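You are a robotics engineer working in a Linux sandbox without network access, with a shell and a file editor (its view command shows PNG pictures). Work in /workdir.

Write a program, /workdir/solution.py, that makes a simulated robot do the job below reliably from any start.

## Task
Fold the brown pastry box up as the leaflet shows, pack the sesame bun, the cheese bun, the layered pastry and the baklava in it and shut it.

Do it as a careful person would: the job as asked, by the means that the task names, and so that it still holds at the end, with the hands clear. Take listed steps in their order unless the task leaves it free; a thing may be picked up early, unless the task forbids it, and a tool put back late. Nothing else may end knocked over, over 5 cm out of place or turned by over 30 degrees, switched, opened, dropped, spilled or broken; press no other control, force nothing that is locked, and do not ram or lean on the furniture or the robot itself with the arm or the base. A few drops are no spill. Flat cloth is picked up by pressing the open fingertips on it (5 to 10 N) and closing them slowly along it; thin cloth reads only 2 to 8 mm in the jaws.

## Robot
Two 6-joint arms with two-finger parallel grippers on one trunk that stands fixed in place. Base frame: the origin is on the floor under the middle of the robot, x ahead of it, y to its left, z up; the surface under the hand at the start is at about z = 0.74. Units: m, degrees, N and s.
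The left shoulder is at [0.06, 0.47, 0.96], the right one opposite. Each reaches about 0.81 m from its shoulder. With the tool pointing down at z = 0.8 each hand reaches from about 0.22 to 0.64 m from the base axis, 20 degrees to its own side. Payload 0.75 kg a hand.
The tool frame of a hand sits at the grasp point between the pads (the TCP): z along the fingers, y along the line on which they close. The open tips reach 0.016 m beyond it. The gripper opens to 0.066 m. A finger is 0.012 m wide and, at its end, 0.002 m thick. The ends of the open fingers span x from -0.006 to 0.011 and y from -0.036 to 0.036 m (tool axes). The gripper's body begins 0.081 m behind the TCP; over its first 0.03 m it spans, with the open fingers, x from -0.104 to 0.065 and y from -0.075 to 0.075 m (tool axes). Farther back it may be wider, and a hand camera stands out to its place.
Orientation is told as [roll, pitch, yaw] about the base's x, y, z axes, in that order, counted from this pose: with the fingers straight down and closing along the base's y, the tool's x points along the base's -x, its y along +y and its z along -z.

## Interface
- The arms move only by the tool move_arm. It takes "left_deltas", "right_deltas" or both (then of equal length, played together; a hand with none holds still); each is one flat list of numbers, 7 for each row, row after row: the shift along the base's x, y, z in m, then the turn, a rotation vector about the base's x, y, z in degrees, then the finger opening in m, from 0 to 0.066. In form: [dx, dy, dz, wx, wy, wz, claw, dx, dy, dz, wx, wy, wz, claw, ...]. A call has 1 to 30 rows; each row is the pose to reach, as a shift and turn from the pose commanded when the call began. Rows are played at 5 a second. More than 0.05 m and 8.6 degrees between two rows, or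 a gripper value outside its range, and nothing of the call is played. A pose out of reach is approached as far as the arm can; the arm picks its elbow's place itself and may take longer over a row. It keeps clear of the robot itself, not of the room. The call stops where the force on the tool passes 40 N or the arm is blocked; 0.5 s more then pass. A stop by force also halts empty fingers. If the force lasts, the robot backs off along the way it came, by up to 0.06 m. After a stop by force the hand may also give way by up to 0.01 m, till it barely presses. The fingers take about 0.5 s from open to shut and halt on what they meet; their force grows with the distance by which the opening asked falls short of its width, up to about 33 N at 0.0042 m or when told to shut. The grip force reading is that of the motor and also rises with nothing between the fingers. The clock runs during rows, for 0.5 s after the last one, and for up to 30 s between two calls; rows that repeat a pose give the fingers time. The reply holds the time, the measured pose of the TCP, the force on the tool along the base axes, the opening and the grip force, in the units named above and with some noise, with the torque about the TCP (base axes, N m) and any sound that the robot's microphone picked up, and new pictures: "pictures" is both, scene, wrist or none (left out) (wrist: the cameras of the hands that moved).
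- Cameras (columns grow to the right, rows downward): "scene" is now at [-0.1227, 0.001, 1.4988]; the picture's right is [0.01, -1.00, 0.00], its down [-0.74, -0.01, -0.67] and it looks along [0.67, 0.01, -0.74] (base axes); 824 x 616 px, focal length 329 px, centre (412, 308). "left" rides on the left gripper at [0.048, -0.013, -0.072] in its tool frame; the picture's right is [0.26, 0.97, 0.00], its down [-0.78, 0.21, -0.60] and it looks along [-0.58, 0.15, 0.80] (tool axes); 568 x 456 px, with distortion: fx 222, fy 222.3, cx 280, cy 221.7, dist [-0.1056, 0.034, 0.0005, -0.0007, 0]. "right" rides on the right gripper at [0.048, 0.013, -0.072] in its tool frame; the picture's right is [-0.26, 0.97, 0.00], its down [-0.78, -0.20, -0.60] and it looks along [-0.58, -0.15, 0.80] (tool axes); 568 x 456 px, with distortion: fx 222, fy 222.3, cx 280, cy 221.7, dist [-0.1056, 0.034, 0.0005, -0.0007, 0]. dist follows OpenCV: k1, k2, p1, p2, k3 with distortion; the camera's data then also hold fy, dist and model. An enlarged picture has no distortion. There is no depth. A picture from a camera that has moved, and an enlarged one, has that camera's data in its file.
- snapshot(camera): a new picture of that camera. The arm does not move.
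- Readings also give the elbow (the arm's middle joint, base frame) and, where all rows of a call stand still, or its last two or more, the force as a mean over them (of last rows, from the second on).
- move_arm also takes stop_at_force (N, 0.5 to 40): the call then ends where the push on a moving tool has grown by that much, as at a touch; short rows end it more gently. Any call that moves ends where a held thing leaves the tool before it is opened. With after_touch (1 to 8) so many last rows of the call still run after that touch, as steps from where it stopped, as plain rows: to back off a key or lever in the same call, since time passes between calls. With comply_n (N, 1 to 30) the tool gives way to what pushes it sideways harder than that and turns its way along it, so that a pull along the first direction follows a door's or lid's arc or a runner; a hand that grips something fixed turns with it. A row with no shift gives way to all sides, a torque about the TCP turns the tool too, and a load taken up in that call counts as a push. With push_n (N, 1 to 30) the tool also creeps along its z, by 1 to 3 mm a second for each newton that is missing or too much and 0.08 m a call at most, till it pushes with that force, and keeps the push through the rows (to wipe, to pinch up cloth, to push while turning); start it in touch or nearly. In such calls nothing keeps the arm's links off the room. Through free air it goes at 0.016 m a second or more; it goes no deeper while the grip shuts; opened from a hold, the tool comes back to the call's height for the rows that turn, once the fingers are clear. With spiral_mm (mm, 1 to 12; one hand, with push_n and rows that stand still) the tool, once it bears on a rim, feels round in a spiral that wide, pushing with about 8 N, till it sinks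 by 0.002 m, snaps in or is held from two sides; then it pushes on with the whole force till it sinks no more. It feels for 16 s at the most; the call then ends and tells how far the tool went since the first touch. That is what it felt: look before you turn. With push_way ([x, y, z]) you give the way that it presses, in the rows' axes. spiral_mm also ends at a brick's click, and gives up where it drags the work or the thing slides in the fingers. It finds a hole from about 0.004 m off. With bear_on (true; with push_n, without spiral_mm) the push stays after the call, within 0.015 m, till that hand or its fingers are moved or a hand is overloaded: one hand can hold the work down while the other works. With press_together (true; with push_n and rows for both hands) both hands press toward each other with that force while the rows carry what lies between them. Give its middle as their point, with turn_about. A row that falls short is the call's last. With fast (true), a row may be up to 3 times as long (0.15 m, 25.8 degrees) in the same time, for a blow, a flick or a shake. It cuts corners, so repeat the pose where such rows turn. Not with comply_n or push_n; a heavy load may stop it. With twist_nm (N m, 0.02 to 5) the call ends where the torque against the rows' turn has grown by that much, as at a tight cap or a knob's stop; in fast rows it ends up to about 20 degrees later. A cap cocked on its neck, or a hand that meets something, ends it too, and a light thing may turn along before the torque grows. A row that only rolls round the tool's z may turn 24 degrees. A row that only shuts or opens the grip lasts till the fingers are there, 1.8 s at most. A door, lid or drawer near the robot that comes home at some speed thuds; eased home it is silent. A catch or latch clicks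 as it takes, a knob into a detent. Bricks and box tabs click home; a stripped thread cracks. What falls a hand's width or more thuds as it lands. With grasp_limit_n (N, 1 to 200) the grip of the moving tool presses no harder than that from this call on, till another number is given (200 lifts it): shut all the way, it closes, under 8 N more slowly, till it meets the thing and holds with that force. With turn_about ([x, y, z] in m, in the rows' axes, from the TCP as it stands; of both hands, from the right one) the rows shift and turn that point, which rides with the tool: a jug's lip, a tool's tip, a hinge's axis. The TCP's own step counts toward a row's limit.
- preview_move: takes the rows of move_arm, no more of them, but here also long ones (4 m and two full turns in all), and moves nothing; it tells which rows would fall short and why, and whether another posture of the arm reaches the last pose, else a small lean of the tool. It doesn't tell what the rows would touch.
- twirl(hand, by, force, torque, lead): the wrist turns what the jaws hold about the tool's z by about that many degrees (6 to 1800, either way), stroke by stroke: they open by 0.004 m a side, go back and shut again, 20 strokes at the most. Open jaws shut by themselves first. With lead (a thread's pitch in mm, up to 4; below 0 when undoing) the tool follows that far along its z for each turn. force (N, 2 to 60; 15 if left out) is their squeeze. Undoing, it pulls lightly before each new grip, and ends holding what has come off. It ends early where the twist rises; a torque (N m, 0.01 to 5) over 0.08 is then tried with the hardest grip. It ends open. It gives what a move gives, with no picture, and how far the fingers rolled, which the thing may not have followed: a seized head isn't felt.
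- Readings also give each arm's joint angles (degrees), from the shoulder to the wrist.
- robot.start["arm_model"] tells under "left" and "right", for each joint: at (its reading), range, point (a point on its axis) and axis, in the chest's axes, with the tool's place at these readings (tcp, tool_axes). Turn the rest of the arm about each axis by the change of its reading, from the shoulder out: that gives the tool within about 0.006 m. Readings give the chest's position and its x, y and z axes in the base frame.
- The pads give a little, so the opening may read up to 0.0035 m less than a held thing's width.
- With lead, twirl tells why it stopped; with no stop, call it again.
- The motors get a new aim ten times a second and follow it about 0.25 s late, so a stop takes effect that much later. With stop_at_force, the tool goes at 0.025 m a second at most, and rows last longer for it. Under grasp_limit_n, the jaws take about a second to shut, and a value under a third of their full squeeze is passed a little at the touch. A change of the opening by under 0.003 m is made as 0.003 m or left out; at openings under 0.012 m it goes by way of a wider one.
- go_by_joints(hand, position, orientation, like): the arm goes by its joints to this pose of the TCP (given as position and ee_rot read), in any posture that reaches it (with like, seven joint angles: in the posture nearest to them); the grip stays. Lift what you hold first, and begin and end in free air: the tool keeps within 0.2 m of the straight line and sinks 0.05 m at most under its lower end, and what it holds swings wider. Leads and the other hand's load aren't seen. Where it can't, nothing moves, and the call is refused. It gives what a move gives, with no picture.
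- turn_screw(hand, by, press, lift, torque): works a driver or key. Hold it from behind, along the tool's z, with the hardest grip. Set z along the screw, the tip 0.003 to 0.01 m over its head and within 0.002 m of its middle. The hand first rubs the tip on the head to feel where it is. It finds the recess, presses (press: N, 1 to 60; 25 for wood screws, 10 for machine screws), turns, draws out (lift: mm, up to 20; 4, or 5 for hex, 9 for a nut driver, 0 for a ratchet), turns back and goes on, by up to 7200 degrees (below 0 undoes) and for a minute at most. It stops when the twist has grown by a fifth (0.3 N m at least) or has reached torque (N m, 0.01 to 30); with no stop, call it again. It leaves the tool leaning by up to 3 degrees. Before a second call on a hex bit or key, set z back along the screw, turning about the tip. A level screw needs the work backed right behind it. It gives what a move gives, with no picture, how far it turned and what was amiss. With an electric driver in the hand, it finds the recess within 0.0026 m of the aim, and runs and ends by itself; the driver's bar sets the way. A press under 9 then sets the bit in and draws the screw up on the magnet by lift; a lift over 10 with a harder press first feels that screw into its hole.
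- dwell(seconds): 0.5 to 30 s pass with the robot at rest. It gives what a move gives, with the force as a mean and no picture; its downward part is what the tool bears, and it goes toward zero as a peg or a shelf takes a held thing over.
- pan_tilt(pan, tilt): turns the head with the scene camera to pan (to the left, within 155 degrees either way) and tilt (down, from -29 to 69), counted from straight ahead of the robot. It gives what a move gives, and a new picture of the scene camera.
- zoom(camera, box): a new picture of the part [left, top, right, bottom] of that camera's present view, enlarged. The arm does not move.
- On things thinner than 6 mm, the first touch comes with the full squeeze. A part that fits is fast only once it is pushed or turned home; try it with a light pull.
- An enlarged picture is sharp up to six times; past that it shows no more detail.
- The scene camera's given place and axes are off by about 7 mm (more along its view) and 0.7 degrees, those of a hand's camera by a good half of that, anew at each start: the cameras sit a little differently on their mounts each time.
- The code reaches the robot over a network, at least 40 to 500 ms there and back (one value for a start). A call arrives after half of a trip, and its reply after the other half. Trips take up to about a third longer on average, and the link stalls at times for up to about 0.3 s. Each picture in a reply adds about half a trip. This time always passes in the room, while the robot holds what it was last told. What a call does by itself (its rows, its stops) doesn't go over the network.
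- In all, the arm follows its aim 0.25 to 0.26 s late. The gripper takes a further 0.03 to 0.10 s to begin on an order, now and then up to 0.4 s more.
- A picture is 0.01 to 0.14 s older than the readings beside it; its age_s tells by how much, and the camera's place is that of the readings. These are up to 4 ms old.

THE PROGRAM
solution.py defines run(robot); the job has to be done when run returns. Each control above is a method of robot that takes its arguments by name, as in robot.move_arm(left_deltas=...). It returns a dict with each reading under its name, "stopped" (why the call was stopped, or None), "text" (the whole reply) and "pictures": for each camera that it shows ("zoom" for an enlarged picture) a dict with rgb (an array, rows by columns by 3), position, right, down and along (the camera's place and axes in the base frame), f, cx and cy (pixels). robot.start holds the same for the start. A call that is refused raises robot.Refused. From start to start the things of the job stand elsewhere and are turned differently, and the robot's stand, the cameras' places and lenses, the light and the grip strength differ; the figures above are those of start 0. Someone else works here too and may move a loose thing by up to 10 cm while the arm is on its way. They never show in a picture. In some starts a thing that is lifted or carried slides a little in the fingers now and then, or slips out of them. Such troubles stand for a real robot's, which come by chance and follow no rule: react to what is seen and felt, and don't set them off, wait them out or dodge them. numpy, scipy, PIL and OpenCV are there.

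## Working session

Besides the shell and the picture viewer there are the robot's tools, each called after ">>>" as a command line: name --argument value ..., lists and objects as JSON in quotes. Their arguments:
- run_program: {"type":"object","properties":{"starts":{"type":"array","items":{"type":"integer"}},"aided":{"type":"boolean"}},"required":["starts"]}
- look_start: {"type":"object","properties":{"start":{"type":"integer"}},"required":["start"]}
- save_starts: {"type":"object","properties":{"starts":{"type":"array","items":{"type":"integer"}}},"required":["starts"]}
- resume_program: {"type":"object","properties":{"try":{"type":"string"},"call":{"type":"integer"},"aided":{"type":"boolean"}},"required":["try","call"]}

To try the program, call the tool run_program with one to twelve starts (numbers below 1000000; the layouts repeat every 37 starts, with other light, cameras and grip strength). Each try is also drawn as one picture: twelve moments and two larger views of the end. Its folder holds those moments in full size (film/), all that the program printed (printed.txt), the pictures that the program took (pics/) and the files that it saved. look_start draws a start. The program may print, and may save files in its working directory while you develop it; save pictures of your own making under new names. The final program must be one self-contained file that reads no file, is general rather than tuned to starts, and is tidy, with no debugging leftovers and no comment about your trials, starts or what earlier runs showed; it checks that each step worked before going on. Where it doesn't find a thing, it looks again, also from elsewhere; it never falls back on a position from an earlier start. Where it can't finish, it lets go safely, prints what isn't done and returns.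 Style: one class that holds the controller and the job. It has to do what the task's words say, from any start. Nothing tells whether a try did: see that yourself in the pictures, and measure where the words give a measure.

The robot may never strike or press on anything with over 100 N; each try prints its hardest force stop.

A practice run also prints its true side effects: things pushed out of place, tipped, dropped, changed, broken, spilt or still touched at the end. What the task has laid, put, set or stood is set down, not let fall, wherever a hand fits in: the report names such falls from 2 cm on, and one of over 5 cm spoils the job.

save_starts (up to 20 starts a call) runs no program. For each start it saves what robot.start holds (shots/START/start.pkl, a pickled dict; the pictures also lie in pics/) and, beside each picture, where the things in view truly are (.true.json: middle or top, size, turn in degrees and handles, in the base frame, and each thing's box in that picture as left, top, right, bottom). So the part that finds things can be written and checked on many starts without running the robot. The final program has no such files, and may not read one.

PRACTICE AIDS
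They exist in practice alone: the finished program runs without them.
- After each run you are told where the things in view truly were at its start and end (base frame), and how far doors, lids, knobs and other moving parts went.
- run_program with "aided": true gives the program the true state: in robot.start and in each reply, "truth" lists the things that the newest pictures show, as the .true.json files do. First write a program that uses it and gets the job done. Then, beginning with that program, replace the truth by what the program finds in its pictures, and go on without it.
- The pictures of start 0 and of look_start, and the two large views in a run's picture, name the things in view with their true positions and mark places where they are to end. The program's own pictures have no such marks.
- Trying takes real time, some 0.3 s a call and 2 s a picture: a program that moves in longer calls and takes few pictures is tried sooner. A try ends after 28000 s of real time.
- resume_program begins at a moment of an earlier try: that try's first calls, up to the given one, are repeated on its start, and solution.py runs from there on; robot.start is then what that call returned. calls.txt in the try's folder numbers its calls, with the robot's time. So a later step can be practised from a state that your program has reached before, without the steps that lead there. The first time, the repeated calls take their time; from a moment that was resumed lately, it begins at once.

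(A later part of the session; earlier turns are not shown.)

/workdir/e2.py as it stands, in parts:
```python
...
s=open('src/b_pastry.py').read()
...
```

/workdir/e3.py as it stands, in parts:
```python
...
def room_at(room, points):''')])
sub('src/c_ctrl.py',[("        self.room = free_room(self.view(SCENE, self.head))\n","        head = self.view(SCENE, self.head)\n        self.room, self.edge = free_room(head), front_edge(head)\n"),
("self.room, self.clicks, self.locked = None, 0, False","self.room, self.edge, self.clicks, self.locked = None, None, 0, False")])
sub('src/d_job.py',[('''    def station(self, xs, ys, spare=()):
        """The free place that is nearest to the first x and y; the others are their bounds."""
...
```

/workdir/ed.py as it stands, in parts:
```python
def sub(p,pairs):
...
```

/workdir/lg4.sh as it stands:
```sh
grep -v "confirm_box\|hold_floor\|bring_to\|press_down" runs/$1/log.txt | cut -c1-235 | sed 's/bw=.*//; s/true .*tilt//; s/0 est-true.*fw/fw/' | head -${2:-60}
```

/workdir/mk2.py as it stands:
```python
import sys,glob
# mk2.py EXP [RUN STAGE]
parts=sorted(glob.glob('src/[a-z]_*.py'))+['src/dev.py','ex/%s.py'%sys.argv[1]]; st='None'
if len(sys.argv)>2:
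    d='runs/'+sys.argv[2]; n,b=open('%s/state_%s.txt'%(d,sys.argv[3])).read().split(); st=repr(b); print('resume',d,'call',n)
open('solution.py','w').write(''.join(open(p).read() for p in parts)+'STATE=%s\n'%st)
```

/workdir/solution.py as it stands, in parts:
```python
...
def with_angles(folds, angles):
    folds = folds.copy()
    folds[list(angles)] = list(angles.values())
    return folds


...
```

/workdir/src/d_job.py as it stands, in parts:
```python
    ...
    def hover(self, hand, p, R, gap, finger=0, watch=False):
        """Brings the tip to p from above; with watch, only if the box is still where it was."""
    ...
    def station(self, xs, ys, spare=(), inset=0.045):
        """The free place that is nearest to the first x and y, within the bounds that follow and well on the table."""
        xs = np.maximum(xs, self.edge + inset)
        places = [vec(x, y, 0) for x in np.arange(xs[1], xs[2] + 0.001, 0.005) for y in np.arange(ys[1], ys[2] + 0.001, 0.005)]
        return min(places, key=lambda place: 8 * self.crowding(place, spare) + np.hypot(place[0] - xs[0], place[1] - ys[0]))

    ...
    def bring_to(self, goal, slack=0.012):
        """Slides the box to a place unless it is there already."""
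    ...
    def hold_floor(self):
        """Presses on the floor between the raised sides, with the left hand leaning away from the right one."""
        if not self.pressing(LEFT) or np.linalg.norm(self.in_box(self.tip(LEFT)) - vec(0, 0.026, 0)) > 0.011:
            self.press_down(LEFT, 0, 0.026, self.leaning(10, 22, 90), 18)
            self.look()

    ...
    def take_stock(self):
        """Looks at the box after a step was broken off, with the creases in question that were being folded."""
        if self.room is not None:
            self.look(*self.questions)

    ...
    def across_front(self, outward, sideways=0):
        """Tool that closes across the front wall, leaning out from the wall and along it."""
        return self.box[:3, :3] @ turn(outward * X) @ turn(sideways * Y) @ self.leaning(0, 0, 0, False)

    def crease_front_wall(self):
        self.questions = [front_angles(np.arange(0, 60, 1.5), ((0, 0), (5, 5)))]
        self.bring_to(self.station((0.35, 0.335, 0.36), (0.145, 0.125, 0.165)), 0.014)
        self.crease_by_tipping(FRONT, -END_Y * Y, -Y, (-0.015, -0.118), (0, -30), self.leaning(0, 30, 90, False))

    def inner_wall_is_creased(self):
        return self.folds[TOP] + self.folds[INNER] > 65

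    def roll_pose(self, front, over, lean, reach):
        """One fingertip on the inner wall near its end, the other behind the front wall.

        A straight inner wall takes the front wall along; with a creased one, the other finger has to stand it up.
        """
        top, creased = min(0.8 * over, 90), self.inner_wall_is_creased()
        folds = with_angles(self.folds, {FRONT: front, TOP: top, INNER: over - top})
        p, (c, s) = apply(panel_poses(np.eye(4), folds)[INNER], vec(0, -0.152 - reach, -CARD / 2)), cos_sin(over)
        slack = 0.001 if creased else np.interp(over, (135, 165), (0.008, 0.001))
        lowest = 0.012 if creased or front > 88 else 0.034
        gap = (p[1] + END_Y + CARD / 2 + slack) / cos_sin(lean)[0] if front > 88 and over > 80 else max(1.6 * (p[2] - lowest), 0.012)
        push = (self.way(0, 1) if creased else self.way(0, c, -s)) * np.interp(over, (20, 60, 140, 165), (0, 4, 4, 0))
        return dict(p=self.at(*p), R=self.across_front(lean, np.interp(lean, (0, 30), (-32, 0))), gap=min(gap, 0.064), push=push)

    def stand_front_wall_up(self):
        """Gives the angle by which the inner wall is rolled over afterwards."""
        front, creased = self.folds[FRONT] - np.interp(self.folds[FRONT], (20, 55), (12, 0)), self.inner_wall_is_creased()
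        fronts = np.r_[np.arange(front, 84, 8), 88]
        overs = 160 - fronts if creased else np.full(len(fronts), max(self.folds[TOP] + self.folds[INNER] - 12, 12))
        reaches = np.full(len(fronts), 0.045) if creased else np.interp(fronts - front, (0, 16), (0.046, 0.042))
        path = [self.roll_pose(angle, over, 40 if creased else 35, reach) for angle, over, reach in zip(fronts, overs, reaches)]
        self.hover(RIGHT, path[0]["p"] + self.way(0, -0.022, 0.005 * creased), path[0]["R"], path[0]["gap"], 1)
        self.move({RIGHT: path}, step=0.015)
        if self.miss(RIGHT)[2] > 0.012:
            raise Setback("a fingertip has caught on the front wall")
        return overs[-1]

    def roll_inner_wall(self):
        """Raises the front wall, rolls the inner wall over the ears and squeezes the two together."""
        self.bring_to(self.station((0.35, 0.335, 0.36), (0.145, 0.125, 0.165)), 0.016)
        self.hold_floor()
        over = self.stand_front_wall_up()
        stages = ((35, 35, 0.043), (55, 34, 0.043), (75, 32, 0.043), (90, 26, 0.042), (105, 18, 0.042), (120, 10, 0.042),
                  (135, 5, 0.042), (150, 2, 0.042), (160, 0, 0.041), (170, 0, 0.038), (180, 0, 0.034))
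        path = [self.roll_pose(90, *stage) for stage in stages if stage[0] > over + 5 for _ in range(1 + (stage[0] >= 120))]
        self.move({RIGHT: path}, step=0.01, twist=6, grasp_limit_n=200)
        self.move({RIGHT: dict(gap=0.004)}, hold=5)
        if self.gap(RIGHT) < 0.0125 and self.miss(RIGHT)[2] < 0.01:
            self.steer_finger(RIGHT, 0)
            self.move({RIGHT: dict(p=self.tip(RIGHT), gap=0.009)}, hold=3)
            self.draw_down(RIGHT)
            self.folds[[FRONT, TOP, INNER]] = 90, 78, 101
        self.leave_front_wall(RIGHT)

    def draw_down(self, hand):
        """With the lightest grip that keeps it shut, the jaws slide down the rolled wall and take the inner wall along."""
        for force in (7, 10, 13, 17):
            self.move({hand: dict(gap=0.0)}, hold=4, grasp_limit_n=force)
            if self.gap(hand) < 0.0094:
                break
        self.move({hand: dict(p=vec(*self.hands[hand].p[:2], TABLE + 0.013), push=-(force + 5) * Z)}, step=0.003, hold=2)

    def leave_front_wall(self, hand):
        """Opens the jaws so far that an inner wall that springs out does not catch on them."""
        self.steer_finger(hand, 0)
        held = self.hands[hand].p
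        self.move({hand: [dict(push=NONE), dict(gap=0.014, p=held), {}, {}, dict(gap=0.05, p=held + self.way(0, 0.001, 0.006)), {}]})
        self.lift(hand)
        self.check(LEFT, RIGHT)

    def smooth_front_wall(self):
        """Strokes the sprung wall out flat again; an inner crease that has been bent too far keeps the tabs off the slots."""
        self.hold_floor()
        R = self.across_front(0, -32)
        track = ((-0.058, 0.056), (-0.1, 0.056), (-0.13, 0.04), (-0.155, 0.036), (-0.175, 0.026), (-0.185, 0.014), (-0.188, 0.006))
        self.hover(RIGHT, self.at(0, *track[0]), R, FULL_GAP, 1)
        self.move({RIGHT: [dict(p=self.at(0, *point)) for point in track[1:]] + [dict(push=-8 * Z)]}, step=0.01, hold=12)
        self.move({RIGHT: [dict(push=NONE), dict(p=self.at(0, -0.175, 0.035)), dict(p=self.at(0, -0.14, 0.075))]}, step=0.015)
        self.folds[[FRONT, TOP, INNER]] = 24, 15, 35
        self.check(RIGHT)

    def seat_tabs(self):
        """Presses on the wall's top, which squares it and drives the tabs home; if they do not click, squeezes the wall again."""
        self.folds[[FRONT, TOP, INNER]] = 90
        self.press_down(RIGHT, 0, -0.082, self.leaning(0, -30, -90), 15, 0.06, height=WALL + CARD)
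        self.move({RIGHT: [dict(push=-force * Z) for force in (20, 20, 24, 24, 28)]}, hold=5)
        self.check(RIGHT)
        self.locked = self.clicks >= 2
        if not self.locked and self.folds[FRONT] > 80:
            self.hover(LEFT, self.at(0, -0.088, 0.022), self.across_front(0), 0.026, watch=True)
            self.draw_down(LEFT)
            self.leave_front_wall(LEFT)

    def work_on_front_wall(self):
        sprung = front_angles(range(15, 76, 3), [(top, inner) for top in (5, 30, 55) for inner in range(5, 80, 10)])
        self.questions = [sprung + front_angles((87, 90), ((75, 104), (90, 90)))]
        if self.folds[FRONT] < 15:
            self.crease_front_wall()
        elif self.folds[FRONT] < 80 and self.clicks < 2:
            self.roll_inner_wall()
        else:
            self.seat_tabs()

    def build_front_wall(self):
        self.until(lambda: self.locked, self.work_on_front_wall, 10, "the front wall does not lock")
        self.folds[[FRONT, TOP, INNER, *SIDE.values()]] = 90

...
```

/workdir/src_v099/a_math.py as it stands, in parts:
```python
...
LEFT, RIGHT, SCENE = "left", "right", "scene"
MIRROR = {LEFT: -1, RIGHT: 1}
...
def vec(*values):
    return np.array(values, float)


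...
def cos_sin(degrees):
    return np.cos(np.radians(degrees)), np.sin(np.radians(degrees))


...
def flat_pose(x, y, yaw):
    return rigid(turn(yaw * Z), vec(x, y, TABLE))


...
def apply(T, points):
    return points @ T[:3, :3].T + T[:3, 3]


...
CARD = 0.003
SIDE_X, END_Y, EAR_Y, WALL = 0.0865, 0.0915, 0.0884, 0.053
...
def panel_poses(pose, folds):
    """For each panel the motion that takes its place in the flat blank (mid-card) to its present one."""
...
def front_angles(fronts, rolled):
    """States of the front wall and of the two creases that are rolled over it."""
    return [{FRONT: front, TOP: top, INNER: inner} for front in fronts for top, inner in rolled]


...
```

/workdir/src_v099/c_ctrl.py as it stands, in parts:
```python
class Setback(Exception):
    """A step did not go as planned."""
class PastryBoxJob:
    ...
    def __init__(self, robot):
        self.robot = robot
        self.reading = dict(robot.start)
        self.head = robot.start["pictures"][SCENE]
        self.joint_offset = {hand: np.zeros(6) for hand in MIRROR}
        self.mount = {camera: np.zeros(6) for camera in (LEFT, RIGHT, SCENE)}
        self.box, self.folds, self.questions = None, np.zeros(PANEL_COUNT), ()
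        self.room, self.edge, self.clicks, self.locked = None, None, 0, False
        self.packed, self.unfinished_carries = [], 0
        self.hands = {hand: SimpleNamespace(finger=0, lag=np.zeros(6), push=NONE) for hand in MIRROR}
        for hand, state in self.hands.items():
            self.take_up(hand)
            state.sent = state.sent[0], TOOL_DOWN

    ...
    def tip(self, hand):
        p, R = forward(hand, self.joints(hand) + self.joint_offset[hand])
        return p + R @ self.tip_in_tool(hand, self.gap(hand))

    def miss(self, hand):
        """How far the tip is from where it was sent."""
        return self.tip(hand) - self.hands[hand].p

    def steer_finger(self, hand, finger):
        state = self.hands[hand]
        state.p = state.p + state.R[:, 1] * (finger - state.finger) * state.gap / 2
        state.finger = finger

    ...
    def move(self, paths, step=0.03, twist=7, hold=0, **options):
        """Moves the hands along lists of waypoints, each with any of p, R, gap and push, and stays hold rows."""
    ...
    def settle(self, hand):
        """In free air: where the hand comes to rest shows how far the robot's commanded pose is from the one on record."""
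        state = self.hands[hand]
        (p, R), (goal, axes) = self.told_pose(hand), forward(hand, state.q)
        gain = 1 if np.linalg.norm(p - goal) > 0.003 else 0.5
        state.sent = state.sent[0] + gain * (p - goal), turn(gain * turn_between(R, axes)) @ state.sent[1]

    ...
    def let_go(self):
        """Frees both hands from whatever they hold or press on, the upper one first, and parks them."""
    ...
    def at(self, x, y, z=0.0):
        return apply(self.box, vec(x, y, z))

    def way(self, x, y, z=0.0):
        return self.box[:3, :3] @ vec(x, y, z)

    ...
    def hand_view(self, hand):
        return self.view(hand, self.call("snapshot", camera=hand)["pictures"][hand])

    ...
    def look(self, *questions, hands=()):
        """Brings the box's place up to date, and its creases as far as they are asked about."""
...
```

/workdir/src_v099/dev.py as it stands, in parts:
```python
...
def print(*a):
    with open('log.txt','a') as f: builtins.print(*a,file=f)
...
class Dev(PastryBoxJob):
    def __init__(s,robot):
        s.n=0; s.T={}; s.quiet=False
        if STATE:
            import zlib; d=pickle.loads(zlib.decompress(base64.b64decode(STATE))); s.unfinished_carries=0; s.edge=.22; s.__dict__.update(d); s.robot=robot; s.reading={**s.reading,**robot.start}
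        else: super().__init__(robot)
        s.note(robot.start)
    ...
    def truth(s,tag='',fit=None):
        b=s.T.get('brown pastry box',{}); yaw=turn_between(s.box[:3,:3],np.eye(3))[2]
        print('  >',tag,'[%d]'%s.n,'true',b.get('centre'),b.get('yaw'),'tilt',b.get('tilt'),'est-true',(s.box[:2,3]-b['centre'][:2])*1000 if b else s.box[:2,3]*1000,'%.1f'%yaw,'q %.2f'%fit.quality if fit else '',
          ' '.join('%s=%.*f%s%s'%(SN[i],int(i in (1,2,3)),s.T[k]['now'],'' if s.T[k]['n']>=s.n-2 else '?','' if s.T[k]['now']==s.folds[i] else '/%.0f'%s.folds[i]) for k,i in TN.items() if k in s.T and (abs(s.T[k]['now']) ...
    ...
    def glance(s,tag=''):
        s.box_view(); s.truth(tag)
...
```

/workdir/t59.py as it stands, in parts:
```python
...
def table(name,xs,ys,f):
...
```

```bash
cd /workdir && grep -v "confirm_box\|hold_floor\|bring_to\|press_down" runs/106_start24/log.txt | cut -c1-235 | sed 's/bw=.*S+/S+/; s/W-=[^ ]*//; s/E.b=[^ ]*//g; s/ q \[.*//; s/\/[-0-9]*//g; s/est-true//' | head -60
```

```text
SETTLE left [ 4.3 -2.9  6.3]
  > look:experiment [163] true [0.36, 0.152, 0.741] 1.0 tilt 0  [-0.2  0.2] -0.1 q 0.87 fw=-0.0 top=-0.1 in=0.0 S+=87 S-=90  E+f=85  E-f=85 
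[166] hover:1092 l B [-2.1 26.8 19.9] err [-1.8  0.8  0.7] F [1.2 0.3 1.1] g 0.0
  > held [170] true [0.36, 0.152, 0.741] 1.0 tilt 0  [-0.3  0.6] -0.1  fw=49.4 top=52.6 in=33.1 S+=90 S-=90  E+f=85?  E-f=87 
   left [-3.  26.7  4.1] [0.7, 0.1, 17.8]
[172] hover:1092 r B [  -0.8 -100.4   69.9] err [-0.8  1.8  2.5] F [-0.2  0.7  2.9] g 64.4
[173] stand_front_wall_up:1390 r B [ -1.7 -49.1  75.4] err [-1.7 -3.7 -0.1] F [ -5.5 -16.6   8.4] g 65.9
  > up [175] true [0.362, 0.155, 0.741] 1.0 tilt 0  [-2.3 -2.4] -0.1  fw=77.9 top=40.1 in=38.6 S+=90 S-=90  E+f=85?  E-f=89 
   left [-1.1 29.3  4. ] [-0.6, 3.4, 23.8]
[176] experiment:1890 r B [  2.2 -45.8  57.3] err [ 2.2 -3.5 -1. ] F [ -4.6 -14.4   5. ] g 58.7
  > st90 g57.4 [178] true [0.364, 0.159, 0.741] 2.0 tilt 0  [-4.3 -6.4] -0.1  fw=73.7 top=51.9 in=48.6 S+=90 S-=90  E+f=85?  E-f=89 
   left [ 0.2 32.1  4. ] [0.2, 4.7, 23.3]
[179] experiment:1890 r B [  3.7 -45.5  46.5] err [ 3.7 -2.4  0.6] F [ -5.5 -15.5   3.7] g 54.7
  > st105 g53.5 [181] true [0.364, 0.159, 0.741] 2.0 tilt 0  [-4.3 -6.4] -0.1  fw=74.0 top=56.9 in=53.8 S+=90 S-=90  E+f=85?  E-f=89 
   left [ 0.3 32.3  4. ] [0.4, 5.0, 23.9]
[182] experiment:1890 r B [  5.6 -49.1  37. ] err [ 5.6 -2.2  2.2] F [ -4.2 -14.    4.1] g 49.7
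  > st120 g47.9 [184] true [0.364, 0.159, 0.741] 2.0 tilt 0  [-4.3 -6.4] -0.1  fw=73.7 top=48.0 in=72.7 S+=90 S-=90  E+f=85?  E-f=89 
   left [ 0.4 32.4  4. ] [-0.3, 4.5, 24.4]
[185] experiment:1890 r B [  6.7 -51.   33.2] err [6.7 2.2 7.3] F [ -2.4 -10.9   5.9] g 45.4
  > st135 g40.9 [187] true [0.364, 0.159, 0.741] 2.0 tilt 0  [-4.3 -6.4] -0.1  fw=77.6 top=16.1 in=107.1 S+=90 S-=90  E+f=85?  E-f=89 
   left [ 0.3 32.2  4. ] [-1.7, 4.5, 22.9]
[188] experiment:1890 r B [  7.4 -51.6  31.3] err [ 7.4 10.1 12.5] F [ 1.3 -1.4  4.9] g 43.6
  > st150 g32.3 [190] true [0.364, 0.159, 0.741] 2.0 tilt 0  [-4.3 -6.4] -0.1  fw=79.7 top=4.2 in=119.0 S+=90 S-=90  E+f=85?  E-f=89 
   left [ 0.3 32.2  4. ] [-0.3, 3.5, 23.1]
[191] experiment:1890 r B [  8.  -51.7  30.5] err [ 8.  16.9 14. ] F [ 1.7 -0.2  4.4] g 43.6
  > st160 g25.4 [193] true [0.364, 0.159, 0.741] 2.0 tilt 0  [-4.3 -6.4] -0.1  fw=80.2 top=3.3 in=120.5 S+=90 S-=90  E+f=85?  E-f=89 
   left [ 0.3 32.1  4.1] [0.1, 3.8, 23.8]
[194] experiment:1890 r B [  5.7 -55.   30. ] err [ 5.7 20.9 12.6] F [ 5.5 15.1 -0.3] g 43.6
  > st170 g18.1 [196] true [0.362, 0.155, 0.741] 1.0 tilt 0  [-2.3 -2.4] -0.1  fw=80.5 top=3.3 in=120.6 S+=90 S-=90  E+f=85?  E-f=89 
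   left [-1.6 29.2  4.1] [0.2, 1.7, 20.6]
[197] experiment:1890 r B [  3.3 -58.2  29.9] err [ 3.3 24.3  9.4] F [ 5.9 16.2  0.7] g 43.6
  > st180 g11.5 [199] true [0.36, 0.152, 0.741] 1.0 tilt 0  [-0.3  0.6] -0.1  fw=80.6 top=3.3 in=120.7 S+=90 S-=90  E+f=85?  E-f=89 
   left [-3.3 26.3  4. ] [0.6, -1.7, 19.0]
```

```bash
cd /workdir && python3 - <<'E'
from ed import sub
sub('src/d_job.py',[
('''        A straight inner wall takes the front wall along; with a creased one, the other finger has to stand it up.
        """''','''        A straight inner wall takes the front wall along at first; then the other finger has to keep it upright,
        or the inner wall lands on the ears.
        """'''),
('''        p, (c, s) = apply(panel_poses(np.eye(4), folds)[INNER], vec(0, -0.152 - reach, -CARD / 2)), cos_sin(over)
        slack = 0.001 if creased else np.interp(over, (135, 165), (0.008, 0.001))
        lowest = 0.012 if creased or front > 88 else 0.034
        gap = (p[1] + END_Y + CARD / 2 + slack) / cos_sin(lean)[0] if front > 88 and over > 80 else max(1.6 * (p[2] - lowest), 0.012)
        push = (self.way(0, 1) if creased else self.way(0, c, -s)) * np.interp(over, (20, 60, 140, 165), (0, 4, 4, 0))
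        return dict(p=self.at(*p), R=self.across_front(lean, np.interp(lean, (0, 30), (-32, 0))), gap=min(gap, 0.064), push=push)
''','''        p = apply(panel_poses(np.eye(4), folds)[INNER], vec(0, -0.152 - reach, -CARD / 2))
        lowest = 0.012 if creased or front > 88 else 0.034
        gap = (p[1] + END_Y + CARD / 2) / cos_sin(lean)[0] if front > 88 and over > 70 else max(1.6 * (p[2] - lowest), 0.012)
        inward = np.interp(over, (20, 55, 75, 125, 155), (0, 4, 12, 12, 0)) * np.interp(front, (50, 88), (0.3, 1))
        down = 0 if creased else np.interp(over, (20, 60, 125, 165), (0, 4, 4, 0))
        return dict(p=self.at(*p), R=self.across_front(lean, np.interp(lean, (0, 30), (-32, 0))), gap=min(gap, 0.064),
                    push=self.way(0, inward, -down))

    def braced(self, path):
        """The right hand's path, while the left one keeps the floor from giving way to it."""
        return {RIGHT: path, LEFT: [dict(push=vec(*-row["push"][:2] / 2, self.hands[LEFT].push[2])) for row in path]}
'''),
('''        overs = 160 - fronts if creased else np.full(len(fronts), max(self.folds[TOP] + self.folds[INNER] - 12, 12))
''','''        rest = self.folds[TOP] + self.folds[INNER]
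        overs = 160 - fronts if creased else np.linspace(max(rest - 12, 12), max(rest + 8, 12), len(fronts))
'''),
('''        self.move({RIGHT: path}, step=0.015)
        if self.miss(RIGHT)[2] > 0.012:''','''        self.move(self.braced(path), step=0.015)
        if self.miss(RIGHT)[2] > 0.012:'''),
('''        self.move({RIGHT: path}, step=0.01, twist=6, grasp_limit_n=200)
''','''        self.move(self.braced(path), step=0.01, twist=6, grasp_limit_n=200)
'''),
('''        self.hold_floor()
        over = self.stand_front_wall_up()
''','''        self.hold_floor()
        self.rolls += 1
        over = self.stand_front_wall_up()
'''),
('''        self.folds[[FRONT, TOP, INNER]] = 24, 15, 35
''','''        self.folds[[FRONT, TOP, INNER]], self.rolls = (14, 9, 18), 0
'''),
('''        sprung = front_angles(range(15, 76, 3),''','''        sprung = front_angles(range(9, 76, 3),'''),
('''        elif self.folds[FRONT] < 80 and self.clicks < 2:
            self.roll_inner_wall()
        else:
            self.seat_tabs()
''','''        elif self.folds[FRONT] > 80 or self.clicks >= 2:
            self.seat_tabs()
        elif self.rolls < 2:
            self.roll_inner_wall()
        else:
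            self.smooth_front_wall()
'''),
('''self.work_on_front_wall, 10,''','''self.work_on_front_wall, 16,'''),
('''        self.questions = [front_angles(np.arange(0, 60, 1.5), ((0, 0), (5, 5)))]''','''        self.questions = [front_angles(np.arange(0, 60, 1.5), [self.folds[[TOP, INNER]]])]'''),
])
sub('src/c_ctrl.py',[('''        self.room, self.edge, self.clicks, self.locked = None, None, 0, False
''','''        self.room, self.edge = None, None
        self.rolls, self.clicks, self.locked = 0, 0, False
''')])
sub('src/dev.py',[('s.unfinished_carries=0; s.edge=.22;','s.unfinished_carries=0; s.edge=.22; s.rolls=0; s.cast=0.; s.taken=[];')])
E
cat > ex/r24g.py <<'E'
def experiment(b):
    if not hasattr(b,'k') or b.folds[FRONT]<5:
        for h in MIRROR: b.settle(h)
        b.box=flat_pose(.35,.145,0); b.folds[[FRONT,TOP,INNER]]=50,30,30
        sprung = front_angles(range(15, 76, 3), [(top, inner) for top in (5, 30, 55) for inner in range(5, 80, 10)])
        b.look(sprung)
    old=b.stand_front_wall_up
    def up():
        r=old(); b.hand_view(RIGHT); b.truth('up'); return r
    b.stand_front_wall_up=up
    try: b.build_front_wall()
    except Setback as e: print('FAILED',e)
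    b.glance('end'); print('DONE',b.clicks)
E
python3 mk2.py r24g 100_start24 s3
```

```text
resume runs/100_start24 call 162
```

>>> resume_program --try "runs/099_start24" --call 195 --aided true

```text
start 24: the program ran to its end; ended at 538 s after 32 calls; force stops 0; side effects: none; picture: runs/107_start24/film.png
truly, at the start (base frame, m): brown pastry box middle [0.403, -0.021, 0.741], turned 15.0 degrees; sesame bun middle [0.332, -0.276, 0.759], turned -139.0 degrees; brown pastry box inside top [0.402, -0.019, 0.743], turned 15.0 degrees; cheese bun middle [0.338, -0.408, 0.759], turned -139.0 degrees; layered pastry middle [0.27, -0.329, 0.757], turned -139.0 degrees; baklava middle [0.4, -0.355, 0.756], turned -139.0 degrees; brown pastry box left side middle [0.293, -0.049, 0.741], turned to 0.0 degrees (shut 90.0, open 0.0); brown pastry box left back ear middle [0.264, 0.065, 0.741], turned to 0.0 degrees (shut 90.0, open 0.0); brown pastry box back wall middle [0.373, 0.094, 0.741], turned to -0.0 degrees (shut 90.0, open 0.0); pastry pan middle [0.335, -0.342, 0.744], turned -139.0 degrees; brown pastry box left front ear middle [0.323, -0.163, 0.741], turned to -0.0 degrees (shut 90.0, open 0.0); brown pastry box front wall middle [0.432, -0.135, 0.741], turned to -0.0 degrees (shut 90.0, open 0.0); brown pastry box left lid wing middle [0.244, 0.181, 0.741], turned to 0.0 degrees (shut 90.0, open 0.0); brown pastry box wall top middle [0.44, -0.164, 0.741], turned to -0.0 degrees (shut 90.0, open 0.0); brown pastry box lid middle [0.344, 0.203, 0.741], turned to 0.0 degrees (shut 90.0, open 0.0); brown pastry box right side middle [0.512, 0.008, 0.741], turned to 0.0 degrees (shut 90.0, open 0.0)
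truly, at the end (base frame, m): brown pastry box middle [0.363, 0.152, 0.742], turned 1.0 degrees; sesame bun middle [0.332, -0.276, 0.759], turned -139.0 degrees; brown pastry box inside top [0.363, 0.154, 0.743], turned 1.0 degrees; cheese bun middle [0.338, -0.408, 0.759], turned -139.0 degrees; layered pastry middle [0.27, -0.329, 0.757], turned -139.0 degrees; baklava middle [0.4, -0.355, 0.756], turned -139.0 degrees; brown pastry box lid flap middle [0.354, 0.492, 0.743], turned to 0.1 degrees (shut 90.0, open 0.0); brown pastry box left lid wing middle [0.254, 0.384, 0.744], turned to 1.3 degrees (shut 90.0, open 0.0); brown pastry box lid middle [0.357, 0.383, 0.743], turned to -2.1 degrees (shut 90.0, open 0.0); pastry pan middle [0.335, -0.342, 0.744], turned -139.0 degrees; brown pastry box right lid wing middle [0.46, 0.389, 0.743], turned to 0.1 degrees (shut 90.0, open 0.0); brown pastry box left back ear middle [0.303, 0.24, 0.768], turned to 88.2 degrees (shut 90.0, open 0.0); brown pastry box back wall middle [0.36, 0.27, 0.742], turned to 2.1 degrees (shut 90.0, open 0.0); red napkin middle [0.579, 0.575, 0.761], its own corners [[0.563, 0.575, 0.751], [0.668, 0.58, 0.741], [0.531, 0.512, 0.752], [0.474, 0.561, 0.741]], 18% lying open; brown pastry box right back ear middle [0.418, 0.243, 0.768], turned to 87.8 degrees (shut 90.0, open 0.0)
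truly, parts that move: brown pastry box left side turns from 90 (shut) to 0 (open) degrees: 0 at the start, 0 to 90 on the way, 89.8 at the end; brown pastry box left back ear turns from 90 (shut) to 0 (open) degrees: 0 at the start, 0 to 88.3 on the way, 88.2 at the end; brown pastry box back wall turns from 90 (shut) to 0 (open) degrees: -0 at the start, -0 to 2.3 on the way, 2.1 at the end; brown pastry box left front ear turns from 90 (shut) to 0 (open) degrees: -0 at the start, -0 to 89.9 on the way, 89.6 at the end; brown pastry box front wall turns from 90 (shut) to 0 (open) degrees: -0 at the start, -0 to 90.4 on the way, 89.5 at the end; brown pastry box left lid wing turns from 90 (shut) to 0 (open) degrees: 0 at the start, 0 to 1.3 on the way, 1.3 at the end; brown pastry box wall top turns from 90 (shut) to 0 (open) degrees: -0 at the start, -0 to 94.9 on the way, 94.9 at the end; brown pastry box lid turns from 90 (shut) to 0 (open) degrees: 0 at the start, -2.1 to 0 on the way, -2.1 at the end
```

```bash
cd /workdir && sed -i 's/; s\/0 est-true.\*fw\/fw\///' lg4.sh; sh lg4.sh 107_start24 | sed 's/ q \[.*//'; python3 mk2.py r24g 105_start24 smooth
```

```text
SETTLE left [ 4.3 -2.9  6.3]
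  > look:experiment [163]  0 est-true [-0.2  0.2] -0.1 q 0.87 fw=-0.0/49 top=-0.1/21 in=0.0/67 
[166] hover:1093 l B [-1.7 27.6 20. ] err [-1.4  1.6  0.9] F [1.3 0.4 1.2] g 0.0
[170] hover:1093 r B [  -1.  -100.5   70.3] err [-1.   1.6  2.9] F [1.1 0.7 2.4] g 64.4
[171] stand_front_wall_up:1398 r B [ -6.2 -46.7  76.7] err [-6.2 -1.3  1.2] F [ -9.4 -28.   10.8] g 66.2
[171] stand_front_wall_up:1398 l B [-2.3 29.9  3.7] err [-2.   3.8 -1.5] F [-1.4 10.3 26. ] g 0.0
  > up [172]  0 est-true [-0.9 -1.9] -0.1  fw=82.5/49 top=24.1/21 in=51.3/67 
STOPPED stopped in row 20 (right hand): the held thing left the tool; the commanded pose is now the measured one []
[174] roll_inner_wall:1412 r B [  0.6 -83.2  19.9] err [ 0.6 -0.7 -0.6] F [ 1.6  0.8 -1.7] g 10.8
[174] roll_inner_wall:1412 l B [-1.6 30.4  4.1] err [-1.3  4.3 -1.1] F [ 0.2  3.1 16.8] g 0.0
[175] roll_inner_wall:1413 r B [  0.6 -84.6  19.8] err [ 0.6 -2.1 -0.7] F [ -6.  -13.8   4.2] g 8.6
[176] roll_inner_wall:1416 r B [ -0.2 -89.2  19.5] err [-0.7 -0.3 -0.4] F [ 3.7  8.5 -2.9] g 8.6
[177] draw_down:1424 r B [ -0.2 -89.2  19.5] err [-0.7 -0.3 -0.4] F [ 2.9  7.7 -0.2] g 8.6
SOUND ['heard: click, click']
[178] draw_down:1427 r B [  0.2 -89.1  15. ] err [-0.4 -0.2  2. ] F [-1.7 -0.6 17.5] g 9.0
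[179] leave_front_wall:1433 r B [  0.4 -88.6  18.1] err [-0.2 -0.7 -0.9] F [-0.7 -1.5 -2. ] g 49.7
SETTLE left [ 2.7 -3.   5.9]
  > look:check [184]  0 est-true [-0.8 -0.6] 0.8 q 0.86 fw=89.6?/86 top=79.6?/80 in=99.5?/104 
[187] hover:1093 r B [ -2.4 -83.   73.3] err [-2.3  0.2  0.8] F [ 0.1 -0.3  1. ] g 59.8
[189] seat_tabs:1452 r B [ -2.5 -82.8  56.4] err [-2.5  0.3 -2.1] F [ 1.4  3.8 29.2] g 59.8
  > look:check [193]  0 est-true [-0.4 -0.4] 0.7 q 0.90 fw=89.5?/86 top=94.9?/76 in=84.3?/112 
  > end [194]  0 est-true [-0.4 -0.4] 0.7  fw=89.5?/90 top=94.9?/90 in=84.3?/90 
DONE 2
resume runs/105_start24 call 178
```

>>> resume_program --try "runs/105_start24" --call 211 --aided true

```text
start 24: the program ran to its end; ended at 1103 s after 284 calls; force stops 1, the hardest at 40 N; side effects: pastry box is still touched; picture: runs/108_start24/film.png
truly, at the start (base frame, m): brown pastry box middle [0.403, -0.021, 0.741], turned 15.0 degrees; sesame bun middle [0.332, -0.276, 0.759], turned -139.0 degrees; brown pastry box inside top [0.402, -0.019, 0.743], turned 15.0 degrees; cheese bun middle [0.338, -0.408, 0.759], turned -139.0 degrees; layered pastry middle [0.27, -0.329, 0.757], turned -139.0 degrees; baklava middle [0.4, -0.355, 0.756], turned -139.0 degrees; brown pastry box left side middle [0.293, -0.049, 0.741], turned to 0.0 degrees (shut 90.0, open 0.0); brown pastry box left back ear middle [0.264, 0.065, 0.741], turned to 0.0 degrees (shut 90.0, open 0.0); brown pastry box back wall middle [0.373, 0.094, 0.741], turned to -0.0 degrees (shut 90.0, open 0.0); pastry pan middle [0.335, -0.342, 0.744], turned -139.0 degrees; brown pastry box left front ear middle [0.323, -0.163, 0.741], turned to -0.0 degrees (shut 90.0, open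 0.0); brown pastry box front wall middle [0.432, -0.135, 0.741], turned to -0.0 degrees (shut 90.0, open 0.0); brown pastry box left lid wing middle [0.244, 0.181, 0.741], turned to 0.0 degrees (shut 90.0, open 0.0); brown pastry box wall top middle [0.44, -0.164, 0.741], turned to -0.0 degrees (shut 90.0, open 0.0); brown pastry box lid middle [0.344, 0.203, 0.741], turned to 0.0 degrees (shut 90.0, open 0.0); brown pastry box right side middle [0.512, 0.008, 0.741], turned to 0.0 degrees (shut 90.0, open 0.0)
truly, at the end (base frame, m): brown pastry box middle [0.364, 0.154, 0.741], turned 1.0 degrees; sesame bun middle [0.332, -0.276, 0.759], turned -139.0 degrees; brown pastry box inside top [0.364, 0.156, 0.743], turned 1.0 degrees; cheese bun middle [0.338, -0.408, 0.759], turned -139.0 degrees; layered pastry middle [0.27, -0.329, 0.757], turned -139.0 degrees; baklava middle [0.4, -0.355, 0.756], turned -139.0 degrees; brown pastry box left back ear middle [0.306, 0.243, 0.768], turned to 87.8 degrees (shut 90.0, open 0.0); brown pastry box back wall middle [0.363, 0.273, 0.743], turned to 2.4 degrees (shut 90.0, open 0.0); brown pastry box left side middle [0.278, 0.154, 0.768], turned to 90.4 degrees (shut 90.0, open 0.0); brown pastry box right side middle [0.45, 0.155, 0.768], turned to 90.5 degrees (shut 90.0, open 0.0); brown pastry box left front ear middle [0.308, 0.063, 0.768], turned to 85.0 degrees (shut 90.0, open 0.0); brown pastry box right front ear middle [0.422, 0.064, 0.768], turned to 85.3 degrees (shut 90.0, open 0.0); brown pastry box front wall middle [0.365, 0.037, 0.748], turned to 14.4 degrees (shut 90.0, open 0.0); brown pastry box wall top middle [0.365, 0.008, 0.755], turned to -6.4 degrees (shut 90.0, open 0.0); brown pastry box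 lid middle [0.362, 0.386, 0.744], turned to -2.1 degrees (shut 90.0, open 0.0); brown pastry box inner wall middle [0.366, -0.015, 0.773], turned to 34.1 degrees (shut 90.0, open 0.0)
truly, parts that move: brown pastry box left side turns from 90 (shut) to 0 (open) degrees: 0 at the start, 0 to 92 on the way, 90.4 at the end; brown pastry box left back ear turns from 90 (shut) to 0 (open) degrees: 0 at the start, 0 to 88.3 on the way, 87.8 at the end; brown pastry box back wall turns from 90 (shut) to 0 (open) degrees: -0 at the start, -0 to 2.8 on the way, 2.4 at the end; brown pastry box left front ear turns from 90 (shut) to 0 (open) degrees: -0 at the start, -0 to 108 on the way, 85 at the end; brown pastry box front wall turns from 90 (shut) to 0 (open) degrees: -0 at the start, -0 to 90.5 on the way, 14.4 at the end; brown pastry box left lid wing turns from 90 (shut) to 0 (open) degrees: 0 at the start, 0 to 1.3 on the way, 1.2 at the end; brown pastry box wall top turns from 90 (shut) to 0 (open) degrees: -0 at the start, -18.9 to 65.6 on the way, -6.4 at the end; brown pastry box lid turns from 90 (shut) to 0 (open) degrees: 0 at the start, -2.4 to 0 on the way, -2.1 at the end
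```

```bash
cd /workdir && sh lg4.sh 108_start24 | sed 's/ q \[.*//'
```

```text
[182] hover:1093 l B [87.2 49.3 40.8] err [-0.   0.1  0.8] F [0.8 0.2 0.7] g 25.9
[183] grip_wall:1166 l B [86.2 49.8 39. ] err [-1.   0.6 -1. ] F [-2.1  1.   2.2] g 2.2
[186] hover:1093 r B [ -15.8 -117.2   19. ] err [-1.5  0.1 -0.5] F [-0.3 -0.8  2.1] g 0.0
[188] crease_by_tipping:1243 l B [ 88.4 -28.2 134.7] err [0.9 2.2 2.2] F [-7.1  8.2  2.9] g 2.2
[189] crease_by_tipping:1245 l B [88.  30.3 85.7] err [ 0.5  2.5 -0.3] F [ 3.8 -1.9 -2. ] g 2.2
[190] crease_by_tipping:1246 r B [ -12.5 -156.6   73.9] err [ 1.7  0.7 -0.9] F [ 3.3  4.2 -2.5] g 0.0
[191] crease_by_tipping:1247 l B [86.9 51.2 39.5] err [-0.6  1.2 -0.5] F [ 0.1 -0.7  2.1] g 2.2
[192] release_wall:1169 l B [86.6 51.2 38.4] err [-0.9  1.2 -1.6] F [-0.4  0.2  1. ] g 25.9
  > look:check [198]  0 est-true [-0.4 -2. ] -0.8 q 0.84 fw=19.6?/20 top=9.5?/8 in=18.0?/18 
[201] hover:1093 l B [-1.5 25.6 20.6] err [-1.4 -0.5  1.4] F [ 0.8 -0.5  1.6] g 0.0
[205] hover:1093 r B [   0.3 -218.1   26.9] err [ 0.3 -1.6  0.4] F [-0.8  0.2  1.9] g 11.9
[206] stand_front_wall_up:1398 r B [  0.6 -70.7  97.9] err [ 0.6 -1.3  0.1] F [-3.6 -7.5  3.2] g 64.4
[206] stand_front_wall_up:1398 l B [-3.1 26.5  3.9] err [-3.1  0.4 -1.2] F [-1.   0.7 18.9] g 0.0
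  > up [207]  0 est-true [-0.5 -2.1] -0.9  fw=46.4/20 top=44.4/8 in=35.4/18 
[208] roll_inner_wall:1412 r B [ -4.6 -62.6  59. ] err [-4.6 19.9 38.5] F [ 0.5  7.1 14.1] g 10.1
[208] roll_inner_wall:1412 l B [-3.  26.5  3.9] err [-3.   0.4 -1.3] F [ 0.2 -1.  20.1] g 0.0
[209] roll_inner_wall:1413 r B [ -3.9 -63.2  57.8] err [-3.9 19.3 37.3] F [-4.9 -4.4 19.8] g 4.7
[210] leave_front_wall:1433 r B [ -6.  -60.5  61.9] err [-6.  23.  35.4] F [ 1.   6.3 11. ] g 49.7
  > look:check [215]  0 est-true [-1.3 -1.4] -1.0 q 0.75 fw=39.1?/31 top=25.3?/43 in=27.0?/17 
[218] hover:1093 l B [-3.5 23.5 18.9] err [-3.4 -0.5 -0.3] F [-0.2 -0.5  1.7] g 0.0
[222] hover:1093 r B [  -0.4 -182.2   73.5] err [-0.4 -0.5  1.4] F [1.3 0.6 2. ] g 61.2
[223] stand_front_wall_up:1398 r B [-12.2 -44.4  78.3] err [-12.2   5.1   1.1] F [ -3.7 -15.    7.6] g 64.4
[223] stand_front_wall_up:1398 l B [-2.1 23.8  4. ] err [-2.2 -0.1 -1.2] F [-0.3  6.5 21.6] g 0.0
  > up [224]  0 est-true [-1.3  0.8] -1.0  fw=90.5/31 top=22.1/43 in=27.1/17 
[225] roll_inner_wall:1412 r B [ -2.3 -60.3  23.5] err [-2.3 22.2  3. ] F [ 4.8 16.4  0.3] g 42.8
[225] roll_inner_wall:1412 l B [-2.1 23.9  4.1] err [-2.2  0.1 -1.1] F [-0.4 -1.1 19.8] g 0.0
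[226] roll_inner_wall:1413 r B [ -2.5 -60.4  22.9] err [-2.5 22.1  2.4] F [-3.3 -6.2  1.4] g 42.8
[227] leave_front_wall:1433 r B [ -2.1 -84.5  23.7] err [-2.1 -1.  -2.8] F [ 0.6 -1.8 -2.5] g 49.7
  > look:check [232]  0 est-true [-1.4 -1.1] -1.0 q 0.84 fw=48.0?/48 top=16.3?/-2 in=66.1?/83 
[235] hover:1093 l B [-0.  26.5 19.9] err [-0.2  0.4  0.7] F [1.4 0.2 1.9] g 0.0
SETTLE right [-3.4  2.7  0.1]
[239] hover:1093 r B [ -1.9 -57.9  58.4] err [-1.9  0.1  2.4] F [-1.8 -0.   3.8] g 65.9
[241] smooth_front_wall:1443 r B [   0.9 -187.7    7.4] err [0.9 0.3 1.4] F [-0.2  2.  12.3] g 65.9
[242] smooth_front_wall:1444 r B [   4.5 -145.5   73.7] err [ 4.5 -5.5 -1.3] F [-0.3 -2.1 -1.4] g 65.9
SETTLE right [ 3.9 -2.9 -0.6]
  > look:check [246]  0 est-true [-0.7 -2. ] -1.3 q 0.78 fw=13.4/15 top=7.4/-1 in=26.3?/33 
[250] hover:1093 l B [87.6 51.4 39.9] err [ 0.1  0.7 -0.1] F [ 0.4 -0.6  1. ] g 25.9
[251] grip_wall:1166 l B [87.4 52.1 38.5] err [-0.1  1.4 -1.5] F [ 1.7 -0.5  2.7] g 2.2
[254] hover:1093 r B [ -21.  -118.6   18.9] err [-4.4 -1.1 -0.6] F [-1.1 -0.4  1.2] g 0.0
[256] crease_by_tipping:1243 l B [ 88.6 -27.6 135.6] err [1.1 2.8 3. ] F [-8.6  8.3  2.2] g 2.2
[257] crease_by_tipping:1245 l B [87.6 31.6 85.5] err [ 0.1  3.8 -0.5] F [ 3.9 -1.2 -0.8] g 2.2
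[258] crease_by_tipping:1246 r B [ -15.7 -158.3   75.3] err [ 1.  -0.8  0.5] F [ 2.6  4.2 -2.1] g 0.0
[259] crease_by_tipping:1247 l B [87.1 51.8 39.8] err [-0.4  1.8 -0.2] F [ 1.1 -0.2  2.7] g 2.2
[260] release_wall:1169 l B [87.4 51.2 39.3] err [-0.1  1.2 -0.7] F [ 1.1 -0.2  1.9] g 25.9
  > look:check [266]  0 est-true [-0.1 -1.5] -1.3 q 0.84 fw=19.6?/18 top=7.6?/0 in=26.5?/35 
[269] hover:1093 l B [-2.  24.8 19. ] err [-1.9 -1.3 -0.1] F [ 0.7 -1.1  1.8] g 0.0
[273] hover:1093 r B [  -2.9 -212.9   32.7] err [-2.9  1.1  1.3] F [-0.   0.9  1.8] g 11.9
[274] stand_front_wall_up:1398 r B [  0.8 -63.4  93.6] err [ 0.8 -0.5  0.1] F [-1.8 -6.5  2.9] g 64.4
[274] stand_front_wall_up:1398 l B [-2.9 25.7  4. ] err [-2.9 -0.4 -1.2] F [-0.8  0.8 22.1] g 0.0
  > up [275]  0 est-true [ 0.  -1.6] -1.3  fw=46.3/18 top=47.8/0 in=63.0/35 
[276] roll_inner_wall:1412 r B [ -2.8 -62.9  58.9] err [-2.8 19.6 38.4] F [ 0.1  6.1 13.8] g 10.1
[276] roll_inner_wall:1412 l B [-2.8 25.6  4. ] err [-2.7 -0.6 -1.2] F [-1.4  1.6 21.5] g 0.0
[277] roll_inner_wall:1413 r B [ -1.5 -63.5  57.1] err [-1.5 19.  36.6] F [-3.1  0.8 18.9] g 4.3
[278] leave_front_wall:1433 r B [ -4.5 -58.9  61.4] err [-4.5 24.6 34.9] F [2.5 8.7 9. ] g 48.2
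  > look:check [283]  0 est-true [-1.1 -0.7] -1.5 q 0.79 fw=44.6?/37 top=19.6?/54 in=40.7?/12 
[286] hover:1093 l B [-1.7 24.7 20.5] err [-1.7 -1.4  1.4] F [ 0.7 -1.3  1.1] g 0.0
[290] hover:1093 r B [  -0.7 -113.9   56.7] err [-0.7 -0.6 -0.3] F [ 0.4 -0.6  1.2] g 63.7
[291] stand_front_wall_up:1398 r B [ -5.6 -43.8  79.4] err [-5.6  1.5  3.9] F [ -3.4 -19.3   8.4] g 65.9
[291] stand_front_wall_up:1398 l B [-2.9 25.9  3.8] err [-2.9 -0.3 -1.4] F [-0.5  8.4 24.5] g 0.0
  > up [292]  0 est-true [-1.1 -0.9] -1.4  fw=90.5/37 top=-1.3/54 in=44.6/12 
```

```bash
cd /workdir && python3 - <<'E'
s=open('src/d_job.py').read()
a=s.index('    def inner_wall_is_creased'); b=s.index('    def draw_down')
s=s[:a]+'''    def roll_pose(self, front, over, lean, reach=0.038, lowest=None):
        """One fingertip on the inner wall, the other on the front wall or else wide open, at a height that keeps it off the table."""
        top, (c, s) = min(0.8 * over, 90), cos_sin(front)
        folds = with_angles(self.folds, {FRONT: front, TOP: top, INNER: over - top})
        p = apply(panel_poses(np.eye(4), folds)[INNER], vec(0, -0.152 - reach, -CARD / 2))
        if lowest is None:
            gap = (CARD / 2 + (p[1] + END_Y) * s + (p[2] - CARD / 2) * c) / cos_sin(front + lean)[1]
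        else:
            gap = max(1.6 * (p[2] - lowest), 0.012)
        inward = np.interp(over, (20, 75, 125, 155), (0, 7, 7, 0)) * np.interp(front, (50, 88), (0.2, 1))
        return dict(p=self.at(*p), R=self.across_front(lean, np.interp(lean, (0, 30), (-32, 0))), gap=min(gap, 0.064),
                    push=self.way(0, inward, -np.interp(over, (20, 60, 125, 165), (0, 3, 3, 0))))

    def braced(self, path):
        """The right hand's path, while the left one keeps the floor from giving way to it."""
        return {RIGHT: path, LEFT: [dict(push=vec(*-row["push"][:2] / 2, self.hands[LEFT].push[2])) for row in path]}

    def stand_front_wall_up(self):
        """A straight inner wall takes the front wall along; with a creased one, the other finger has to stand it up.

        Gives the angle by which the inner wall is rolled over afterwards.
        """
        front, over = self.folds[FRONT] - np.interp(self.folds[FRONT], (20, 55), (12, 0)), self.folds[TOP] + self.folds[INNER]
        if over < 25:
            path = [self.roll_pose(angle, 12, 35, np.interp(angle - front, (0, 24), (0.046, 0.04)), 0.034)
                    for angle in (*np.arange(front, 84, 8), 88)]
        else:
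            path = [self.roll_pose(*angles, 40, lowest=0.012) for angles in ((front, min(over, 160 - front)), (54, 106))]
            path += [self.roll_pose(angle, 160 - angle, 40) for angle in (54, 54, 62, 70, 78, 84, 89)]
        self.hover(RIGHT, path[0]["p"] + self.way(0, -0.022, 0.005 * (over >= 25)), path[0]["R"], path[0]["gap"], 1)
        self.move(self.braced(path), step=0.015)
        if self.miss(RIGHT)[2] > 0.012:
            raise Setback("a fingertip has caught on the front wall")
        return 12 if over < 25 else 71

    def roll_inner_wall(self):
        """Raises the front wall, rolls the inner wall over the ears and squeezes the two together."""
        self.bring_to(self.station((0.35, 0.335, 0.36), (0.145, 0.125, 0.165)), 0.016)
        self.hold_floor()
        over = self.stand_front_wall_up()
        stages = ((35, 35, 0.039, 0.012), (55, 34, 0.038, 0.012), (75, 32), (90, 26), (105, 18), (120, 10), (135, 5, 0.039),
                  (150, 2, 0.04), (160, 0, 0.04), (170, 0), (180, 0, 0.034))
        path = [self.roll_pose(90, *stage) for stage in stages if stage[0] > over + 5 for _ in range(1 + (stage[0] >= 120))]
        self.move(self.braced(path), step=0.01, twist=6, grasp_limit_n=200)
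        self.move({RIGHT: dict(gap=0.004)}, hold=5)
        if self.gap(RIGHT) < 0.0125 and self.miss(RIGHT)[2] < 0.01:
            self.steer_finger(RIGHT, 0)
            self.move({RIGHT: dict(p=self.tip(RIGHT), gap=0.009)}, hold=3)
            self.draw_down(RIGHT)
            self.folds[[FRONT, TOP, INNER]] = 90, 78, 101
        self.leave_front_wall(RIGHT)

'''+s[b:]
a=s.index('    def smooth_front_wall'); b=s.index('    def seat_tabs')
s=s[:a]+s[b:]
open('src/d_job.py','w').write(s)
from ed import sub
sub('src/d_job.py',[
('''front_angles(range(9, 76, 3),''','''front_angles(range(15, 76, 3),'''),
('''        elif self.folds[FRONT] > 80 or self.clicks >= 2:
            self.seat_tabs()
        elif self.rolls < 2:
            self.roll_inner_wall()
        else:
            self.smooth_front_wall()
''','''        elif self.folds[FRONT] < 80 and self.clicks < 2:
            self.roll_inner_wall()
        else:
            self.seat_tabs()
'''),
('''self.work_on_front_wall, 16,''','''self.work_on_front_wall, 10,'''),
('''[self.folds[[TOP, INNER]]])]''','''((0, 0), (5, 5)))]'''),
])
sub('src/c_ctrl.py',[('''        self.room, self.edge = None, None
        self.rolls, self.clicks, self.locked = 0, 0, False
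''','''        self.room, self.edge, self.clicks, self.locked = None, None, 0, False
''')])
E
cat > ex/r24g.py <<'E'
def experiment(b):
    for h in MIRROR: b.settle(h)
    b.box=flat_pose(.35,.145,0); b.folds[[FRONT,TOP,INNER]]=F0
    sprung = front_angles(range(15, 76, 3), [(top, inner) for top in (5, 30, 55) for inner in range(5, 80, 10)])
    b.look(sprung if F0[1] else front_angles(np.arange(0,60,1.5),((0,0),(5,5))))
    old=b.stand_front_wall_up
    def up():
        r=old(); b.hand_view(RIGHT); b.truth('up'); return r
    b.stand_front_wall_up=up
    for _ in range(2):
        if b.clicks<2:
            try: b.work_on_front_wall()
            except Setback as e: print('SETBACK',e); b.let_go(); b.take_stock()
    b.glance('end'); print('DONE',b.clicks)
E
python3 mk2.py r24g 100_start24 s3; echo "F0=(50,30,30)" >> solution.py
```

```text
resume runs/100_start24 call 162
```

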